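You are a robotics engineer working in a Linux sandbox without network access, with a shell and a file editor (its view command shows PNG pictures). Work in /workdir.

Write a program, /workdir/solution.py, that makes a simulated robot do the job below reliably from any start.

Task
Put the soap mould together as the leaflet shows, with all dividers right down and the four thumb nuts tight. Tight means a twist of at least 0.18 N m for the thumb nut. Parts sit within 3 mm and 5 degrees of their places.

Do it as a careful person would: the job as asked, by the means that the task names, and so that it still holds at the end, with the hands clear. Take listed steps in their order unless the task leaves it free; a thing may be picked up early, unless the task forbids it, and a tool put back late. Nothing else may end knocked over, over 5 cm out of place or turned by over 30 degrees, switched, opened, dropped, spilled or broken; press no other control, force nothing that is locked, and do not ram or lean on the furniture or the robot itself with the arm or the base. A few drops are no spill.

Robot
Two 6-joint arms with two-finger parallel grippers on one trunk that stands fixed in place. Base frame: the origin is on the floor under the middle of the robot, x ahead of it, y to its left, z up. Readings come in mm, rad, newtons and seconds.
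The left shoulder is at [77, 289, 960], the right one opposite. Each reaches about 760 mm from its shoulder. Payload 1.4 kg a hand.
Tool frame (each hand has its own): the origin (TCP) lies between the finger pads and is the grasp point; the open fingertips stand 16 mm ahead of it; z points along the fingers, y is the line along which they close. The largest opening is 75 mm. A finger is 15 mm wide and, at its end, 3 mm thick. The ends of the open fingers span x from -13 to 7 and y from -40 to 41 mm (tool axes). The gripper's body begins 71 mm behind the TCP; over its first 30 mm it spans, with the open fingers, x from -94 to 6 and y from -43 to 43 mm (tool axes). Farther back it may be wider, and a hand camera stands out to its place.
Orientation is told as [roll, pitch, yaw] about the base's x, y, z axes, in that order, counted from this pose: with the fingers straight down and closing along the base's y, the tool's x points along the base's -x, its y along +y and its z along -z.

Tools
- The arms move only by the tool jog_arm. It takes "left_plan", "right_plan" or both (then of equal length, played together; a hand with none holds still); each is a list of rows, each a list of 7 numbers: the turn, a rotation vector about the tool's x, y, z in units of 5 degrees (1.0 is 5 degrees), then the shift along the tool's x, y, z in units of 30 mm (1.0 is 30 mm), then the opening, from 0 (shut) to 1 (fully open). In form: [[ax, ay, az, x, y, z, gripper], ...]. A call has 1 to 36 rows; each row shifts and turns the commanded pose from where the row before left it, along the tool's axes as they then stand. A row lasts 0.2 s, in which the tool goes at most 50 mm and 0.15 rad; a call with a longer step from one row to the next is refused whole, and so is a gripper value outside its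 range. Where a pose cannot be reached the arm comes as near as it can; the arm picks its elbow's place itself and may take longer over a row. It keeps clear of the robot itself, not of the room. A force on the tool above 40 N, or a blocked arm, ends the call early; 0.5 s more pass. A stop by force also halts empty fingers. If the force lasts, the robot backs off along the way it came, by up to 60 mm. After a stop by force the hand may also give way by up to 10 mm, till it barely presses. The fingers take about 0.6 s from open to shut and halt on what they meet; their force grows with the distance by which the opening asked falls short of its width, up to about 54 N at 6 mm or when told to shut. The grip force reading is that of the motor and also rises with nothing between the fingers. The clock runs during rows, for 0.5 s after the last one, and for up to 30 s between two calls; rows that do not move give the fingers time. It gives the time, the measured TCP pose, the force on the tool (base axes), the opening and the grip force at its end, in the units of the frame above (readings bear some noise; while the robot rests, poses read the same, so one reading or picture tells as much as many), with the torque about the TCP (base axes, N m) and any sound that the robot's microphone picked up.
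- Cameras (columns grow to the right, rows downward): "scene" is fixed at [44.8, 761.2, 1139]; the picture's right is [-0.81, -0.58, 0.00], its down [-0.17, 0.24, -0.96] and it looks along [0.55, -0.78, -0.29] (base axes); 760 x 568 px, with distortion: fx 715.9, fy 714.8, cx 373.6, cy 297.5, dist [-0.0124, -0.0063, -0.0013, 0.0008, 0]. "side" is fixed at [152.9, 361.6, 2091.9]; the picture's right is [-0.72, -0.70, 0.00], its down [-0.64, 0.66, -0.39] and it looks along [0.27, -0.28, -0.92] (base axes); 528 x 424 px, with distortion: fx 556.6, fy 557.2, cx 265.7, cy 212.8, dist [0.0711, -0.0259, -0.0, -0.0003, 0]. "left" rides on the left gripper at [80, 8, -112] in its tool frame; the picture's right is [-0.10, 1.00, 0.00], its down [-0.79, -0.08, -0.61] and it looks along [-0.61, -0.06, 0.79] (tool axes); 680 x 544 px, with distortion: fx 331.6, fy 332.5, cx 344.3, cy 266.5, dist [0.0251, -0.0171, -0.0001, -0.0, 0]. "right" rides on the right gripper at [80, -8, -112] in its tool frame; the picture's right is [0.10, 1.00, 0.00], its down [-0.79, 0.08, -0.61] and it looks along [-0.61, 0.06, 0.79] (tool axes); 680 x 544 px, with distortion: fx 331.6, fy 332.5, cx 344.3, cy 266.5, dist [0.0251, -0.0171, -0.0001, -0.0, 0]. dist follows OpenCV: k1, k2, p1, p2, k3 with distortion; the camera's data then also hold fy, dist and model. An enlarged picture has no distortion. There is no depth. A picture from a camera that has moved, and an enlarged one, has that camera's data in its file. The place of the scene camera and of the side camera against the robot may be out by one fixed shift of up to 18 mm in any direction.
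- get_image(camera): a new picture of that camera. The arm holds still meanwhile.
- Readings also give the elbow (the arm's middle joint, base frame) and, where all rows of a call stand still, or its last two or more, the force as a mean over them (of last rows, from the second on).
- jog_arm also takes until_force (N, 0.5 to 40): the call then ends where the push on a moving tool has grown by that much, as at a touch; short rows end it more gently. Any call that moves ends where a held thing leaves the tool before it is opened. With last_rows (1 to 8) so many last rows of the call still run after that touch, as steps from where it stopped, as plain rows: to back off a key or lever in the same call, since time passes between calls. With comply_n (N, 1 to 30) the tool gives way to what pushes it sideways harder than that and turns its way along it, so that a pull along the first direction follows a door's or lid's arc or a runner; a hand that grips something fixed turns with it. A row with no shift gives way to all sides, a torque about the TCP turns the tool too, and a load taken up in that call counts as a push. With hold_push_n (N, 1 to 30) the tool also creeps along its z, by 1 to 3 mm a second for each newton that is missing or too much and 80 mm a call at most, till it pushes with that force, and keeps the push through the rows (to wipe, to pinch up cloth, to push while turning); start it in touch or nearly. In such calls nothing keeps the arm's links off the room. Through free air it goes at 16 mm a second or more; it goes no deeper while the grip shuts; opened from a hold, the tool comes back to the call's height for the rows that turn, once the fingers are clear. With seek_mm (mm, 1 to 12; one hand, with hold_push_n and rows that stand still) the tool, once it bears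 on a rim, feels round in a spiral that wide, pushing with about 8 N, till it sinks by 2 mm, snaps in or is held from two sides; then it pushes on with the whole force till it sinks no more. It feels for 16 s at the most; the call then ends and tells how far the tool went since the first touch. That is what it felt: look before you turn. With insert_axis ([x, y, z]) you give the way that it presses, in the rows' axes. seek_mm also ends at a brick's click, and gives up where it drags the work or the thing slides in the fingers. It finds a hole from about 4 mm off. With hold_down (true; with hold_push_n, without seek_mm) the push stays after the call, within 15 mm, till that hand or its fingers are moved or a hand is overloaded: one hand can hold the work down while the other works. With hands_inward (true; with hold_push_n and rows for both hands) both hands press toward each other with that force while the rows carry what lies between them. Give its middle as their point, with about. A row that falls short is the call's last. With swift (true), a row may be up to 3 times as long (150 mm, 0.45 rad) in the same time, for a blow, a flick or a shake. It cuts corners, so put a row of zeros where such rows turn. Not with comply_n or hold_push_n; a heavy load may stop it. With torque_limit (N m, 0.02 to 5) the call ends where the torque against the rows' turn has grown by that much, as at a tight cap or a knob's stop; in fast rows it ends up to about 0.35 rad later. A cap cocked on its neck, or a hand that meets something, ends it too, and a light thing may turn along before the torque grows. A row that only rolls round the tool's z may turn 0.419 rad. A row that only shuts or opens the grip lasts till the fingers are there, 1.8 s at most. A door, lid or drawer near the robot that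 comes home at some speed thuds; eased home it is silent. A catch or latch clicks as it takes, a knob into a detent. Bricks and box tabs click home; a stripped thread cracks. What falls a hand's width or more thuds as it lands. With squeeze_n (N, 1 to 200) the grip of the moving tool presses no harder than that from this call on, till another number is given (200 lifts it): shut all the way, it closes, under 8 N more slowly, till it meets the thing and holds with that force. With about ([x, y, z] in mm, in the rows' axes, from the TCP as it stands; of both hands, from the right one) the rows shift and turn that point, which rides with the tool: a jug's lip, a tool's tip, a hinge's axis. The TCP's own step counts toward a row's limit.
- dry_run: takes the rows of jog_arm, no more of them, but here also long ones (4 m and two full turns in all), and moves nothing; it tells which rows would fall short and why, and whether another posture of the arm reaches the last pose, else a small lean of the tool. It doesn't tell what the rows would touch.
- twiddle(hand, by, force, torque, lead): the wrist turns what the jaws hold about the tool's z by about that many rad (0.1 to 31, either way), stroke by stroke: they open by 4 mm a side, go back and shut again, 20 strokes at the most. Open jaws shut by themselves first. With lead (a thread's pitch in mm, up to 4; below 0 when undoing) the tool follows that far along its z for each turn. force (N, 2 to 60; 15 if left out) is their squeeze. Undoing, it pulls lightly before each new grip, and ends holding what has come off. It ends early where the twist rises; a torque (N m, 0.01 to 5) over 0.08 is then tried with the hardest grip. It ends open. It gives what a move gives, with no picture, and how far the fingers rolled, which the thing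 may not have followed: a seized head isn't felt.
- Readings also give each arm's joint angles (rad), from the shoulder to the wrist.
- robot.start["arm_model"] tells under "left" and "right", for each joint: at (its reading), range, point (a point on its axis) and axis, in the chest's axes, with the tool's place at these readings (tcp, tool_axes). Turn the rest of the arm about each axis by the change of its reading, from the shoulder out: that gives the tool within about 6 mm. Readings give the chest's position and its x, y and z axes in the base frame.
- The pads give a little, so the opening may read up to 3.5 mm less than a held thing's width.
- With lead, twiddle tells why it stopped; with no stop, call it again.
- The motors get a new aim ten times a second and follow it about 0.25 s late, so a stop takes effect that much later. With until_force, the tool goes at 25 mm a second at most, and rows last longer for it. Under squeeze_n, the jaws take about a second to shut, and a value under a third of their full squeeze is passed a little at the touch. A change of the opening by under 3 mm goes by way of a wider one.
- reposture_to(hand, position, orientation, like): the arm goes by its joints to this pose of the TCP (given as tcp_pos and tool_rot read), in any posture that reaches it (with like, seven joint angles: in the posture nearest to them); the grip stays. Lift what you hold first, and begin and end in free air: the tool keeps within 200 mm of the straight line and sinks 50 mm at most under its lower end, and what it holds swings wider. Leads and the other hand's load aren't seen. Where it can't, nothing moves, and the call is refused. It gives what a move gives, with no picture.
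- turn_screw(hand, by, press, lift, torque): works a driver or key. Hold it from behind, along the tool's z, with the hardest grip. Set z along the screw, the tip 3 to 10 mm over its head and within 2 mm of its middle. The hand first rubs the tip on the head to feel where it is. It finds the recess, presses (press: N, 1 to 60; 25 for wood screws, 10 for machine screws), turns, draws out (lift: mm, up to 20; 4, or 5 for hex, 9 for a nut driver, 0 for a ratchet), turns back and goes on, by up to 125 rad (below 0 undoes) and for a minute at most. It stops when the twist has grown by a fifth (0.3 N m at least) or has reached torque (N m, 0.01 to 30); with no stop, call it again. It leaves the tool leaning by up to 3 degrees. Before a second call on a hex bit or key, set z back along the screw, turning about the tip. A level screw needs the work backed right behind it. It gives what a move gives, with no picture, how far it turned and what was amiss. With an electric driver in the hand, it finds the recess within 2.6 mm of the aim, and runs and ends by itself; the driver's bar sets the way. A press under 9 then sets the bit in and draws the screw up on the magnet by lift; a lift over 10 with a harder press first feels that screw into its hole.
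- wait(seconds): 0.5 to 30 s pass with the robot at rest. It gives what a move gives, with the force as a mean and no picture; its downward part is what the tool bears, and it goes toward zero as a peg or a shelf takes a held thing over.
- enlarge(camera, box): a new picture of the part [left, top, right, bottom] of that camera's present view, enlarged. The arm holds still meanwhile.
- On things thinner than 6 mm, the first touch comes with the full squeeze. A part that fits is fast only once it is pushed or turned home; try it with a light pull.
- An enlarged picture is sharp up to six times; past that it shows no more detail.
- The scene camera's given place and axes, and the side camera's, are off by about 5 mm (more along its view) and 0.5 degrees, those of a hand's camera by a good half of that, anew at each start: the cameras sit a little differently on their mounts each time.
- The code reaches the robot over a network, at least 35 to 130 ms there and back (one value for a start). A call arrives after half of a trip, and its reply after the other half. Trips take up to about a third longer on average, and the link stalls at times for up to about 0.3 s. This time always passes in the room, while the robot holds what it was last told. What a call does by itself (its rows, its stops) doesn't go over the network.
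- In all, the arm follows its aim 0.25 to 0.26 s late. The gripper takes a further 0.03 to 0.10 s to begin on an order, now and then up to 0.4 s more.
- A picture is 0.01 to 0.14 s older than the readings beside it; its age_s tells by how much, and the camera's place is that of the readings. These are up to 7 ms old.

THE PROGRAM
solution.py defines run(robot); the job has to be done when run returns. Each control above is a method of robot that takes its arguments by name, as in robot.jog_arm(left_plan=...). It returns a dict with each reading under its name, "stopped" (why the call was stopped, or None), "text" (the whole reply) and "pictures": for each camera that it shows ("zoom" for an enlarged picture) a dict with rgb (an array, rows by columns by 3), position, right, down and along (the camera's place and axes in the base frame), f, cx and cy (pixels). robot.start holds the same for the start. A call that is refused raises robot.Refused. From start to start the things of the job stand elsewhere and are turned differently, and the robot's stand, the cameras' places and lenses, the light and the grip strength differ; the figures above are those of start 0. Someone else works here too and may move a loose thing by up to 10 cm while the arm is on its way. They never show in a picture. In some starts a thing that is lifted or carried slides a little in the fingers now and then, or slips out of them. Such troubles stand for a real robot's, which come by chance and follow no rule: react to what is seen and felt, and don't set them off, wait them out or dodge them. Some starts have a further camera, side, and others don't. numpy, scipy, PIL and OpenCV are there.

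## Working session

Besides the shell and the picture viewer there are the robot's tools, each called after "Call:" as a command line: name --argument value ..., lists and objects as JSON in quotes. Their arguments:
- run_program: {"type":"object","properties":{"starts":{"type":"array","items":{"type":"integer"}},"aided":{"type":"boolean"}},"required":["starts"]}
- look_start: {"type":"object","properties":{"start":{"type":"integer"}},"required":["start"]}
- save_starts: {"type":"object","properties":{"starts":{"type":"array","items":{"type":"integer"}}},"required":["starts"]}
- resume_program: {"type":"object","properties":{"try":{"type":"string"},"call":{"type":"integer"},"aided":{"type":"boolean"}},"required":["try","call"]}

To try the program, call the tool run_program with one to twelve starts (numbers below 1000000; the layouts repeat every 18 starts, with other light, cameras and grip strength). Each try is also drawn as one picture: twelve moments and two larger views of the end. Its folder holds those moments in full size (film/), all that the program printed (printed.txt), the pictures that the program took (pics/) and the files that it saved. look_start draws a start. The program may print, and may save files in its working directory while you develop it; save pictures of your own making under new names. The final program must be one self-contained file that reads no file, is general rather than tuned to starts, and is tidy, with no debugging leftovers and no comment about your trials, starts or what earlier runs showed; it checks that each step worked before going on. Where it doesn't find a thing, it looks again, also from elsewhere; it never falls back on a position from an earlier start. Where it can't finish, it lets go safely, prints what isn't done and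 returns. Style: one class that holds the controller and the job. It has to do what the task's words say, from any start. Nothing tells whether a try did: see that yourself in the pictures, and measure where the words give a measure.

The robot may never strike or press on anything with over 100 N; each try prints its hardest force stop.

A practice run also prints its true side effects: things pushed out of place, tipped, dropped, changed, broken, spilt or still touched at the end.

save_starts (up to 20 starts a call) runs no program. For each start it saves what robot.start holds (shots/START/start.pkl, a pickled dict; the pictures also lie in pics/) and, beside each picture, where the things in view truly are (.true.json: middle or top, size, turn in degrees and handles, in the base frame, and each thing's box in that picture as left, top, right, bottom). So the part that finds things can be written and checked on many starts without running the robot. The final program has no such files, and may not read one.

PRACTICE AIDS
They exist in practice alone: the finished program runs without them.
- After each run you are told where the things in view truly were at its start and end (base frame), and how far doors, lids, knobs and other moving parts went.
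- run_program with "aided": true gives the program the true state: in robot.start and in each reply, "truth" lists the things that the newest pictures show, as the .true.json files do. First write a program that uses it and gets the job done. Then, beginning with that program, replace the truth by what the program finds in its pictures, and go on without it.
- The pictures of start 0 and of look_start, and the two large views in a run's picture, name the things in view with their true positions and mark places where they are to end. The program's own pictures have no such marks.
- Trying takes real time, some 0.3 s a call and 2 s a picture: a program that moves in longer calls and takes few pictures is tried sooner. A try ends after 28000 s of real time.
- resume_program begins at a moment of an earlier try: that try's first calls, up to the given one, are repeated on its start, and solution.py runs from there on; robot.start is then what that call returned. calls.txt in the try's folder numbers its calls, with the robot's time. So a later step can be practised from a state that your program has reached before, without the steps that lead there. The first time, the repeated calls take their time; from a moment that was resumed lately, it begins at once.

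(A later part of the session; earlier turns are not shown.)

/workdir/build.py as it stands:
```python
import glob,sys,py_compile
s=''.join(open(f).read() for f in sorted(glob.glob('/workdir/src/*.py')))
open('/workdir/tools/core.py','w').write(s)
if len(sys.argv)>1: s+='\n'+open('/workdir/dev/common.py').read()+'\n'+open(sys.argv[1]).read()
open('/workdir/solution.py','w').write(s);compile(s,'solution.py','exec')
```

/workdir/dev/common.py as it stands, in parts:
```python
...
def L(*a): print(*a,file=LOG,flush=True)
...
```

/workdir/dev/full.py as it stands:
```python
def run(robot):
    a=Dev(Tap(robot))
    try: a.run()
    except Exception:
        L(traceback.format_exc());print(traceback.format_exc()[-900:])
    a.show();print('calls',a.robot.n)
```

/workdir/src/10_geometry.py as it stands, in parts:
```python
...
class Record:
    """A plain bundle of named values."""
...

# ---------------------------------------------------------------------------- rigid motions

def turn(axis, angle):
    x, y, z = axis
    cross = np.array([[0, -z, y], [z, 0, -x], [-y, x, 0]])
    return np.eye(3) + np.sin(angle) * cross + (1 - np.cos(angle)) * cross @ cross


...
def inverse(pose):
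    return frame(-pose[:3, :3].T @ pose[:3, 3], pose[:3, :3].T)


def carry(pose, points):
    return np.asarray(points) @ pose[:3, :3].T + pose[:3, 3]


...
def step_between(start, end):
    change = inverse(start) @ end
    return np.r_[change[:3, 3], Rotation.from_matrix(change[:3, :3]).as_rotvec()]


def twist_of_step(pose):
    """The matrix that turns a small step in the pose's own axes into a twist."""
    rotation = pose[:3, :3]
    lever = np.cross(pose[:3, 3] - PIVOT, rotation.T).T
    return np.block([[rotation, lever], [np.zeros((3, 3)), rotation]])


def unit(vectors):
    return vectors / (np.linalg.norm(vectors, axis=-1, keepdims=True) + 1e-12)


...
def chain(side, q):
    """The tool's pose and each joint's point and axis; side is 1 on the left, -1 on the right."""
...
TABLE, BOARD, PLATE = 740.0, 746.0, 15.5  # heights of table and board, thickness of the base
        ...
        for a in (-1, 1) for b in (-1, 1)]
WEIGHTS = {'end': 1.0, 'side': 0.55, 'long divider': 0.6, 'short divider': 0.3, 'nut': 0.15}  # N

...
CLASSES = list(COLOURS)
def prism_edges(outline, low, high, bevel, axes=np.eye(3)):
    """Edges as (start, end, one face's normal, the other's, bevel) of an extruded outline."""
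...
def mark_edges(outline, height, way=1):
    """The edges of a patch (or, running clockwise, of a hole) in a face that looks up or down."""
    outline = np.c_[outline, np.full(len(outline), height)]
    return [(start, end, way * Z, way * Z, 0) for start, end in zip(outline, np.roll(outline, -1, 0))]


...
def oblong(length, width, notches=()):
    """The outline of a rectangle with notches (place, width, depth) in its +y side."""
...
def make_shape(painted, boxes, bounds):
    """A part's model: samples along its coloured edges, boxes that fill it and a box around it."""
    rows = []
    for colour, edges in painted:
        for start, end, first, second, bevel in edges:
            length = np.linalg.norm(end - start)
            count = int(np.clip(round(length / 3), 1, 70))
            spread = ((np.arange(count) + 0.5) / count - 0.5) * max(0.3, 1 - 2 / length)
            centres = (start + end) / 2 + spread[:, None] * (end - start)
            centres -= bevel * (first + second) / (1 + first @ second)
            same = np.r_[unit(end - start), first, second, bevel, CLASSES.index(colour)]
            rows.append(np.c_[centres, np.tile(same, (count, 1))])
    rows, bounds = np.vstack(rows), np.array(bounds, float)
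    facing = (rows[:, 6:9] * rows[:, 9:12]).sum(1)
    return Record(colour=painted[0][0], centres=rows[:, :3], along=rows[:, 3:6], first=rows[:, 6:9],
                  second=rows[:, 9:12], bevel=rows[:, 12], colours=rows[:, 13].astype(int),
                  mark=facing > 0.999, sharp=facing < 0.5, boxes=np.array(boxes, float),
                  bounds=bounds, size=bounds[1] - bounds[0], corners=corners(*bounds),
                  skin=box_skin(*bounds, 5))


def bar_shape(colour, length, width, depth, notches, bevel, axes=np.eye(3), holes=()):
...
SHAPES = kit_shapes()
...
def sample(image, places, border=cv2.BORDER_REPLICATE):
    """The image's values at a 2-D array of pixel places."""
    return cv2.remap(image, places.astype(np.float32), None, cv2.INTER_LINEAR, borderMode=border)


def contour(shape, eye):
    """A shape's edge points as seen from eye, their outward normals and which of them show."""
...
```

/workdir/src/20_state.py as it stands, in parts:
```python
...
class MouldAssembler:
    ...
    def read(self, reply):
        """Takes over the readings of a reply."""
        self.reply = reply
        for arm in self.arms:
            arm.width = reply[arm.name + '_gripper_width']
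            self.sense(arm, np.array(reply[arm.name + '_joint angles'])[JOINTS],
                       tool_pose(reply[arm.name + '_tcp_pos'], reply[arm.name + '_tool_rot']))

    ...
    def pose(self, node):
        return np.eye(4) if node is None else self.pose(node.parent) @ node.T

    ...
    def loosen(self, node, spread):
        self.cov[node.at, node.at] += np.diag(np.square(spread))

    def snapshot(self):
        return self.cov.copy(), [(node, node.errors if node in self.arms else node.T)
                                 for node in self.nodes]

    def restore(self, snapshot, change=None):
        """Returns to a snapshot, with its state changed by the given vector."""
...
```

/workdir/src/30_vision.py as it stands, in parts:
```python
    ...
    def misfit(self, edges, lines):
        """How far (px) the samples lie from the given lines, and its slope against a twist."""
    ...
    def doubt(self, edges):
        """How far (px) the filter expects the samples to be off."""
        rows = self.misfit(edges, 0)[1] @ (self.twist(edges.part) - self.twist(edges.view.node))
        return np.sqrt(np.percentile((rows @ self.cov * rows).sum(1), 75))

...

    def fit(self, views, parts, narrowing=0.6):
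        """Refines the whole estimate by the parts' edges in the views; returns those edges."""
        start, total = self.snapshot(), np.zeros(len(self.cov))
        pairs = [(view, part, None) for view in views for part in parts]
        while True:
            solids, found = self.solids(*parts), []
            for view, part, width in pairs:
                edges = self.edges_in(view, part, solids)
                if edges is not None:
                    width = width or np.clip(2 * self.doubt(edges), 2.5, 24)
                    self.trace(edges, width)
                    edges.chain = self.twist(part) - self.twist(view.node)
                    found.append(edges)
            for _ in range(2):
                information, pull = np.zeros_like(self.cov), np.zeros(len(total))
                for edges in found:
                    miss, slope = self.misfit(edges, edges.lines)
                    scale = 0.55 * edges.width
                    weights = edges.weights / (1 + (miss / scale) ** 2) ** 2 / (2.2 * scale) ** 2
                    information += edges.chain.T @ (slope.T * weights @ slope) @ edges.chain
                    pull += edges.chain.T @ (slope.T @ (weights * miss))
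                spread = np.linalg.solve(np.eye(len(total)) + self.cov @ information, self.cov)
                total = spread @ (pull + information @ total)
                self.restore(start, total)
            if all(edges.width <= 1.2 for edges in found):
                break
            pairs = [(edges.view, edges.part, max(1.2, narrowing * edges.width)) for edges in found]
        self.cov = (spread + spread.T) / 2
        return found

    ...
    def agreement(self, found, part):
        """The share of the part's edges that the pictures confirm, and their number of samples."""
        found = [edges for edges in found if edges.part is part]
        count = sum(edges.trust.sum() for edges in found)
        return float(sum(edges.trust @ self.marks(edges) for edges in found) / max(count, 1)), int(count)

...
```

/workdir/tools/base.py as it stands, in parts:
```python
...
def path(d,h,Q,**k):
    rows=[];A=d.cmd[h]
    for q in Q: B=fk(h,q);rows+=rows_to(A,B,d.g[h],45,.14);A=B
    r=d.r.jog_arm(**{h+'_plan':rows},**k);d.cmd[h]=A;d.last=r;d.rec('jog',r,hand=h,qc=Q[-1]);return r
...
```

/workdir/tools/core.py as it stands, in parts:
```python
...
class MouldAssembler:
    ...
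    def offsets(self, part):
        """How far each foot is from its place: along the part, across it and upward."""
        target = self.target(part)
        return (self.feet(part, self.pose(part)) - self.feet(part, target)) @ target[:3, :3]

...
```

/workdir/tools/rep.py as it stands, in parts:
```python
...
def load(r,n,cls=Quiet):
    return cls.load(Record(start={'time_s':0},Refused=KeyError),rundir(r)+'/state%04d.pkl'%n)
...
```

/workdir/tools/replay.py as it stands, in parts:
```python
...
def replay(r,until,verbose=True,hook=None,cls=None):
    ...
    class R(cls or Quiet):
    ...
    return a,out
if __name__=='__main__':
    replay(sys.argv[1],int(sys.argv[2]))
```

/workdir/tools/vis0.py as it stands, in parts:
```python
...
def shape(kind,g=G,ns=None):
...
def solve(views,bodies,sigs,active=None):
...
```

```bash
cd /workdir && python3 - <<'EOF'
p='src/10_geometry.py';s=open(p).read()
s=s.replace("same = np.r_[unit(end - start), first, second, bevel, CLASSES.index(colour)]","same = np.r_[unit(end - start), first, second, bevel, CLASSES.index(colour), len(rows)]")
s=s.replace("colours=rows[:, 13].astype(int),\n","colours=rows[:, 13].astype(int),\n                  segments=rows[:, 14],")
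s=s.replace("segments=rows[:, 14],                  mark=","segments=rows[:, 14], mark=")
open(p,'w').write(s)
p='src/30_vision.py';s=open(p).read()
old=s[s.index("            for _ in range(2):\n                information, pull"):s.index("                spread = np.linalg.solve(np.eye(len(total))")]
new='''            for _ in range(2):
                information, pull = np.zeros_like(self.cov), np.zeros(len(total))
                for edges in found:
                    evidence = self.evidence(edges)
                    information += edges.chain.T @ evidence[:6, :6] @ edges.chain
                    pull += edges.chain.T @ evidence[:6, 6]
'''
s=s.replace(old,new)
s=s.replace('''    def fit(self, views''','''    def evidence(self, edges):
        """The normal equations of the samples for a twist, each edge being off a little as a whole."""
        miss, slope = self.misfit(edges, edges.lines)
        scale, rows = 0.55 * edges.width, np.c_[slope, miss]
        weights = edges.weights / (1 + (miss / scale) ** 2) ** 2 / (TUNE.sample * scale) ** 2
        segments = edges.part.shape.segments[edges.index]
        blur = np.hypot(TUNE.px, TUNE.mm * np.linalg.norm(slope[:, :3], axis=1))
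        shared = blur[:, None] * np.c_[segments[:, None] == np.unique(segments), TUNE.dilate * edges.bold]
        mixed = shared.T * weights @ rows
        return rows.T * weights @ rows - mixed.T @ np.linalg.solve(
            shared.T * weights @ shared + np.eye(len(mixed)), mixed)

    def fit(self, views''')
s=s.replace("width = width or np.clip(2 * self.doubt(edges), 2.5, 24)","width = width or np.clip(2 * self.doubt(edges) + TUNE.extra * view.focal / 300, 2.5, 24)")
s=s.replace("if all(edges.width <= 1.2 for edges in found):","if all(edges.width <= TUNE.final for edges in found):")
s=s.replace("max(1.2, narrowing * edges.width)","max(TUNE.final, narrowing * edges.width)")
open(p,'w').write(s)
p='src/10_geometry.py';s=open(p).read()
s=s.replace("# ---------------------------------------------------------------------------- rigid motions","TUNE = Record(sample=1.5, px=0.3, mm=0.2, dilate=1.0, extra=1.0, final=1.6)\n# ---------------------------------------------------------------------------- rigid motions")
open(p,'w').write(s)
EOF
python3 build.py dev/full.py
cat > tools/calib.py <<'EOF'
"""collects linearised free fits from a replay for the calibration of the shapes"""
from replay import *
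P0=dict(bL=280,bW=200,bT=15.5,bb=1.3,sL=218,sW=107.4,sZ=0.0,
 eL=190,eW=22,eH=40,eb=.9,eg=60.4,egw=12.9,egd=6,emw=6,eh=82,ehr=3.8,
 iL=231,iW=11.8,iH=40,ib=.7,ig=37.5,igw=6,igd=5,
 lL=231,lH=56,lT=5,lb=.6,lg=37.5,lgw=6,lgd=28, hL=118,hH=56,hT=5,hb=.6,hgw=6.1,hgd=28.5)
if os.path.exists('/workdir/tools/P0.json'): P0=json.load(open('/workdir/tools/P0.json'))
def shapes(P):
    p=Record(**P);plate=((-140,-100,-PLATE),(140,100,0))
    return {'base': make_shape([('pine', prism_edges(oblong(p.bL, p.bW), -p.bT, 0, p.bb)),('white', mark_edges(oblong(p.sL,p.sW), p.sZ))], [plate], plate),
        'end': bar_shape('brown', p.eL,p.eW,p.eH, [(-p.eg,p.egw,p.egd), (0, p.emw,p.egd), (p.eg,p.egw,p.egd)], p.eb, holes=(-p.eh,p.eh)),
        'side': bar_shape('pine', p.iL,p.iW,p.iH, [(-p.ig,p.igw,p.igd), (p.ig,p.igw,p.igd)], p.ib),
        'long divider': bar_shape('white', p.lL,p.lH,p.lT, [(-p.lg,p.lgw,p.lgd), (p.lg,p.lgw,p.lgd)], p.lb,turn(X, np.pi / 2)),
        'short divider': bar_shape('teal', p.hL,p.hH,p.hT, [(0,p.hgw,p.hgd)], p.hb, turn(X, -np.pi / 2))}
S0=shapes(P0);DS={k:shapes({**P0,k:P0[k]+1e-4}) for k in P0}
for k in S0: assert len(S0[k].centres)==len(SHAPES[k].centres) and abs(S0[k].centres-SHAPES[k].centres).max()<1e-6,k
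records=[];prev=[None]
def hook(a,v):
    key=np.r_[a.left.q,a.right.q]
    views=[v]
    if prev[0] and abs(prev[0][0]-key).max()<.004 and prev[0][1].arm is not v.arm: views.append(prev[0][1])
    prev[0]=(key,v)
    parts=[p for p in a.parts if p.known and p.name in S0 and any(w.seen.get(p,(0,0))[0]>.55 and w.seen[p][1]>30 for w in views) and (p.parent is not a.ground or p is a.base)]
    if a.base not in parts: return
    s=a.snapshot()
    for x in a.arms: a.loosen(x,np.r_[np.zeros(18),[.004]*6,[1]*3])
    for p in parts[1:]: a.loosen(p,[1,1,1,.01,.01,.01])
    old=dict(vars(TUNE));vars(TUNE).update(px=.05,mm=.03)
    found=a.fit(views,parts);vars(TUNE).update(old)
    nl=6*(len(parts)+len(views)-1);R=[]
    for e in found:
        if a.agreement([e],e.part)[0]<.55: continue
        miss,slope=a.misfit(e,e.lines);L=np.zeros((len(miss),nl));i=parts.index(e.part);L[:,6*i:6*i+6]=slope
        if e.view is not v: L[:,-6:]=-slope
        eye=carry(inverse(a.pose(e.part)),a.pose(e.view.node)[:3,3]);G=np.zeros((len(miss),len(P0)+4))
        for j,k in enumerate(P0):
            sh=DS[k][e.part.name]
            if len(sh.centres)==len(e.part.shape.centres):
                d=(contour(sh,eye)[0][e.index]-e.points)/1e-4
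                if abs(d).max()<50: G[:,j]=((d@a.pose(e.part)[:3,:3].T)*slope[:,:3]).sum(1)
        at=e.spots+e.offsets[:,None]*e.normals
        inn,out=(sample(e.view.smooth,(at+w*e.normals)[None])[0] for w in(-2.5,2.5))
        G[:,-4]=(inn.mean(1)-out.mean(1))/(inn.mean(1)+out.mean(1)+1);G[:,-3]=(inn>250).mean(1)-(out>250).mean(1)
        G[:,-2]=((e.spots-e.view.centre)*e.normals).sum(1)/100
        G[:,-1]=G[:,-4]*(e.view.focal/330-1)
        R.append(dict(miss=miss,L=L,G=G,w=e.weights,seg=e.part.shape.segments[e.index],part=e.part.name,f=e.view.focal,bold=e.bold,scale=np.linalg.norm(slope[:,:3],axis=1)))
    C=[]
    for i,p in enumerate(parts):
        if p.parent is a.base and p.done and p.name in('end','side'):
            M=np.linalg.inv(twist_of_step(a.pose(p)));L=np.zeros((6,nl));L[:,6*i:6*i+6]=M;L[:,:6]=-M
            C.append((L,step_between(p.T,p.place),np.array([.7,.7,.15,.004,.001,.004])))
    records.append(dict(R=R,C=C,n=a.k,nl=nl,pair=len(views)>1));a.restore(s)
if __name__=='__main__':
    replay(sys.argv[1],int(sys.argv[2]),True,hook);pickle.dump(records,open('/workdir/v/cal_%s.pkl'%sys.argv[1],'wb'))
EOF
cd tools; export OMP_NUM_THREADS=1 OPENBLAS_NUM_THREADS=1; (python3 calib.py 018_2 227 > ../v/r2.txt 2>&1; python3 calib.py 018_0 320 > ../v/r0.txt 2>&1) & python3 calib.py 018_14 581 > ../v/r14.txt 2>&1; wait; cut -c1-150 ../v/r2.txt | head -50; grep -c SHAKEN ../v/r*.txt; wc -l ../v/r*.txt
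```

```text
34 end watch [[2.3, -1.1, 91.6], [2.4, 1.5, 86.0]] d [[-2.3, 0.2, 5.9], [-2.2, 1.1, 3.3]] en 0.69/169 ba 0.95/146 SLID
35 end own   [[2.4, -2.0, 91.0], [2.5, 0.1, 85.2]] d [[0.2, -1.0, -0.6], [0.2, -1.4, -0.8]] en 0.84/78 ba 0.92/257
37 end watch [[1.1, 0.4, 66.4], [1.1, 0.3, 64.7]] d [[0.4, -1.5, 0.1], [0.4, -0.7, 0.2]] en 0.75/165 ba 0.87/145 SHAKEN
38 end own   [[1.2, 0.2, 66.2], [1.2, -0.3, 64.4]] d [[0.1, -0.2, -0.2], [0.1, -0.6, -0.3]] en 0.88/80 ba 0.89/237
40 end watch [[-0.7, 2.3, 48.4], [-0.7, 1.7, 48.8]] d [[-0.1, -0.3, 1.2], [-0.1, 0.5, 0.1]] en 0.80/161 ba 0.88/142
41 end own   [[-0.6, 2.3, 48.4], [-0.6, 1.0, 48.5]] d [[0.1, 0.0, -0.0], [0.1, -0.7, -0.4]] en 0.90/78 ba 0.94/223
43 end watch [[-0.4, 1.4, 48.0], [-0.3, -0.2, 47.8]] d [[-0.1, 0.5, 0.0], [-0.1, 0.4, -0.0]] en 0.73/162 ba 0.89/142
44 end own   [[-0.5, 2.0, 48.3], [-0.5, 0.4, 48.0]] d [[-0.1, 0.6, 0.2], [-0.1, 0.5, 0.2]] en 0.90/79 ba 0.83/220
53 end watch [[-1.0, -0.7, 42.5], [-1.0, -0.2, 43.4]] d [[-0.6, -2.6, -5.8], [-0.6, -0.6, -4.6]] en 0.81/169 ba 0.81/140 SHAKEN
55 end watch [[-0.6, -2.7, -2.2], [-0.5, -1.3, 0.8]] d [[0.9, 2.0, 4.6], [0.9, 1.1, 3.2]] en 0.77/135 ba 0.70/73 SHAKEN
57 end watch [[-0.5, -1.0, -1.2], [-0.5, 0.2, -0.1]] d [[-0.2, 1.7, 2.1], [-0.3, 1.9, 0.9]] en 0.72/140 ba 0.90/72 SHAKEN
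60 RELEASED end [[-0.4, -0.2, -0.9], [-0.4, -0.2, -0.2]] [-0.37 -0.42 -0.53  0.01  0.   -0.  ]
63    look right SHAKEN ['board', 'side', 'table']
70 end watch [[-1.9, 0.9, 89.0], [-1.9, 0.6, 91.4]] d [[-1.0, 2.6, 5.5], [-1.0, 4.7, 10.4]] en 0.72/102 ba 0.92/299 en 0.81/94
71 end own   [[-2.7, 4.8, 88.4], [-2.6, 2.0, 90.8]] d [[-0.7, 4.0, -0.7], [-0.7, 1.4, -0.6]] en 0.74/67 ba 0.88/133 en 0.96/16
73 end watch [[-2.7, -4.1, 63.9], [-2.7, -3.8, 63.6]] d [[-0.7, 0.2, 1.4], [-0.7, -0.6, 1.7]] en 0.72/134 ba 0.93/178 en 0.78/50
74 end own   [[1.4, -2.8, 66.7], [1.4, -4.1, 65.2]] d [[4.0, 1.3, 2.8], [4.1, -0.3, 1.6]] en 0.98/66 ba 0.82/160 en 0.93/13 SHAKEN
76 end watch [[-4.0, -2.1, 48.7], [-4.0, -4.6, 48.7]] d [[-4.0, -0.6, -1.5], [-4.0, 1.5, -1.1]] en 0.76/135 ba 0.95/132 en 0.80/92 SHAKEN
77 end own   [[-3.9, -2.5, 48.8], [-3.9, -4.8, 48.6]] d [[0.1, -0.4, 0.1], [0.1, -0.2, -0.1]] en 0.77/67 ba 0.91/158
89 end watch [[-4.1, -2.2, 48.7], [-4.1, -5.2, 48.8]] d [[-1.3, 0.1, 0.4], [-1.3, 0.3, 1.2]] en 0.78/133 ba 0.96/131 en 0.81/89 SHAKEN
90 end own   [[-4.8, -2.7, 49.6], [-4.7, -6.0, 50.4]] d [[-0.6, -0.5, 0.9], [-0.6, -0.8, 1.5]] en 0.92/65 ba 0.91/158 SHAKEN
102 end watch [[-4.0, -2.4, 48.8], [-4.0, -5.3, 48.9]] d [[0.2, 0.4, -0.9], [0.2, 1.2, -1.6]] en 0.75/133 ba 0.96/132 en 0.81/87 SHAKEN
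103 end own   [[-4.1, -2.7, 49.8], [-4.1, -2.0, 50.6]] d [[-0.1, -0.2, 1.1], [-0.1, 3.2, 1.7]] en 0.93/74 ba 0.91/159 SHAKEN
115 end watch [[-4.0, -2.7, 48.9], [-4.0, -5.3, 48.8]] d [[0.1, -0.0, -1.1], [0.2, -3.1, -2.0]] en 0.75/133 ba 0.96/132 en 0.81/88 SHAKEN
116 end own   [[-3.4, -2.6, 50.0], [-3.4, -2.1, 51.0]] d [[0.6, 0.1, 1.1], [0.6, 3.1, 2.2]] en 0.95/73 ba 0.93/160 SHAKEN
128 end watch [[-4.0, -2.4, 48.8], [-4.0, -5.1, 48.7]] d [[-0.6, 0.2, -1.2], [-0.6, -2.9, -2.3]] en 0.75/133 ba 0.96/131 en 0.82/88 SHAKEN
133 end watch [[3.2, -1.4, 78.4], [3.2, -1.6, 76.9]] d [[0.0, -1.1, -1.0], [0.0, 0.5, -1.7]] en 0.73/117 ba 0.95/258 en 0.74/21 SLID
134 end own   [[7.3, -0.2, 80.2], [7.3, -0.4, 80.7]] d [[4.1, 1.2, 1.8], [4.1, 1.2, 3.8]] en 0.96/72 ba 0.96/161 en 0.07/17 SHAKEN
136 end watch [[-4.5, 0.6, 59.7], [-4.5, -0.3, 56.9]] d [[-2.6, 0.6, -1.8], [-2.6, -1.8, -3.9]] en 0.74/134 ba 0.96/173 en 0.83/42 SHAKEN
137 end own   [[-0.8, 0.8, 61.5], [-0.8, -2.1, 60.8]] d [[3.7, 0.2, 1.8], [3.7, -1.8, 3.8]] en 0.84/66 ba 0.96/161 en 0.06/13 SHAKEN
139 end watch [[-1.5, 1.4, 44.6], [-1.5, 1.0, 44.2]] d [[-5.1, 0.4, -1.4], [-5.1, 2.9, -3.3]] en 0.77/129 ba 0.93/129 en 0.75/74 SHAKEN
141 end watch [[-1.1, -2.5, -0.3], [-1.1, -1.3, 0.1]] d [[-0.3, -2.5, -0.7], [-0.3, -0.8, -1.9]] en 0.80/105 ba 0.83/82 en 0.79/34 SHAKEN
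144 RELEASED end [[-1.0, -1.1, -0.5], [-1.0, -1.1, -0.3]] [-1.02 -1.11 -0.37  0.    0.    0.  ]
147    look left SHAKEN ['board', 'base', 'end', 'long divider', 'table']
153 side watch [[-9.7, -0.1, 74.0], [-9.7, -0.6, 76.8]] d [[-5.7, -3.2, -4.6], [-5.7, 1.6, -4.0]] si 0.66/159 ba 0.92/115 en 0.98/71
154 side own   [[-9.5, -0.2, 71.1], [-9.4, 0.3, 78.1]] d [[0.1, -0.1, -2.9], [0.2, 0.9, 1.4]] si 0.65/64 ba 0.93/166 en 0.49/137 SHAKEN
156 side watch [[-6.2, -1.5, 60.5], [-6.2, -0.2, 58.6]] d [[-3.0, 0.6, 3.8], [-3.0, 0.5, -1.1]] si 0.79/154 ba 0.97/117 en 0.95/58 SHAKEN
157 side own   [[-6.0, -2.8, 59.7], [-6.0, -0.4, 59.3]] d [[0.2, -1.3, -0.9], [0.2, -0.3, 0.7]] si 0.61/66 ba 0.91/164 en 0.69/114 SHAKEN
159 side watch [[-3.1, -3.1, 39.4], [-3.1, -2.8, 38.3]] d [[-0.3, -0.6, 1.3], [-0.3, -1.0, -0.2]] si 0.89/150 ba 0.97/69 en 0.98/38
160 side own   [[-2.7, -3.5, 36.5], [-2.6, -3.4, 38.8]] d [[0.4, -0.4, -2.9], [0.4, -0.6, 0.4]] si 0.70/65 ba 0.90/148 en 0.69/96 SHAKEN
172 side watch [[-2.8, -2.7, 39.6], [-2.8, -3.3, 38.4]] d [[-3.2, -2.8, 3.3], [-3.2, -3.6, 1.8]] si 0.76/147 ba 0.99/69 en 0.98/38 SHAKEN
173 side own   [[-3.7, -3.4, 39.9], [-3.7, -3.3, 39.1]] d [[-0.8, -0.7, 0.3], [-0.8, -0.0, 0.7]] si 0.58/67 ba 0.90/151 en 0.67/96
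185 side watch [[-2.5, -2.4, 39.8], [-2.5, -2.5, 39.1]] d [[-0.4, -0.0, -0.2], [-0.4, -0.0, -0.0]] si 0.90/149 ba 0.96/73 en 0.96/39
186 side own   [[-3.2, -3.2, 40.5], [-3.1, -2.4, 37.5]] d [[-0.7, -0.8, 0.6], [-0.6, 0.1, -1.6]] si 0.63/68 ba 0.91/150 en 0.69/97 SHAKEN
197 side watch [[17.7, 12.7, 41.3], [18.5, 11.8, 22.5]] d [[2.5, 1.0, 0.0], [2.5, 0.7, -0.1]] si 0.88/148 ba 0.97/80 en 0.42/16 en 0.94/31
198 side own   [[18.9, 12.9, 42.8], [19.9, 11.8, 21.3]] d [[1.1, 0.2, 1.4], [1.4, 0.0, -1.2]] si 0.71/67 ba 0.90/208 en 0.66/64 SHAKEN
203 side watch [[18.1, 12.9, 42.3], [19.2, 12.0, 20.3]] d [[-0.7, 0.1, -0.4], [-0.7, 0.2, -1.0]] si 0.75/146 ba 0.98/79 en 0.38/17 en 0.96/40
208 side watch [[-0.2, -0.6, 66.8], [-0.2, -0.0, 65.7]] d [[-0.1, -0.3, 1.0], [-0.1, -0.9, -1.0]] si 0.83/78 ba 0.99/118 en 0.93/98
209 side own   [[-1.5, -1.4, 67.5], [-1.5, -0.9, 67.0]] d [[-1.2, -0.8, 0.7], [-1.2, -0.9, 1.3]] si 0.54/66 ba 0.90/150 en 0.70/116
211 side watch [[-2.2, 0.0, 52.1], [-2.2, -0.1, 53.0]] d [[0.1, -0.0, -0.2], [0.1, 0.4, -0.3]] si 0.71/69 ba 0.93/137 en 0.90/92
../v/r0.txt:16
../v/r14.txt:51
../v/r2.txt:31
   75 ../v/r0.txt
  168 ../v/r14.txt
   57 ../v/r2.txt
  300 total
```

```bash
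cd /workdir && wc -l src/*.py dev/*.py tools/*.py | tail -60
```

```text
   510 src/10_geometry.py
   151 src/20_state.py
   212 src/30_vision.py
   197 src/40_finding.py
   171 src/50_motion.py
    74 src/60_survey.py
    90 src/70_base.py
   143 src/80_planning.py
   133 src/85_handling.py
   144 src/86_fitting.py
   120 src/87_nuts.py
   139 src/90_job.py
    72 dev/common.py
     6 dev/e1.py
    13 dev/e2.py
     5 dev/e3.py
    34 dev/e4.py
    45 dev/e5.py
     6 dev/full.py
    13 tools/an6.py
    88 tools/base.py
    54 tools/calib.py
  2084 tools/core.py
    18 tools/drift.py
    28 tools/fing.py
    27 tools/geo5.py
    56 tools/geo6.py
    28 tools/kin.py
    18 tools/lag.py
    12 tools/mont.py
    38 tools/off.py
    14 tools/plan18.py
    25 tools/rep.py
    93 tools/replay.py
    32 tools/t1.py
    17 tools/t10.py
    24 tools/t11.py
     9 tools/t12.py
    34 tools/t13.py
     6 tools/t14.py
    11 tools/t15.py
    18 tools/t16.py
    25 tools/t17.py
    40 tools/t2.py
    12 tools/t3.py
    15 tools/t4.py
    12 tools/t5.py
    12 tools/t6.py
    15 tools/t7.py
    16 tools/t8.py
    27 tools/t9.py
   182 tools/vis0.py
  5368 total
```

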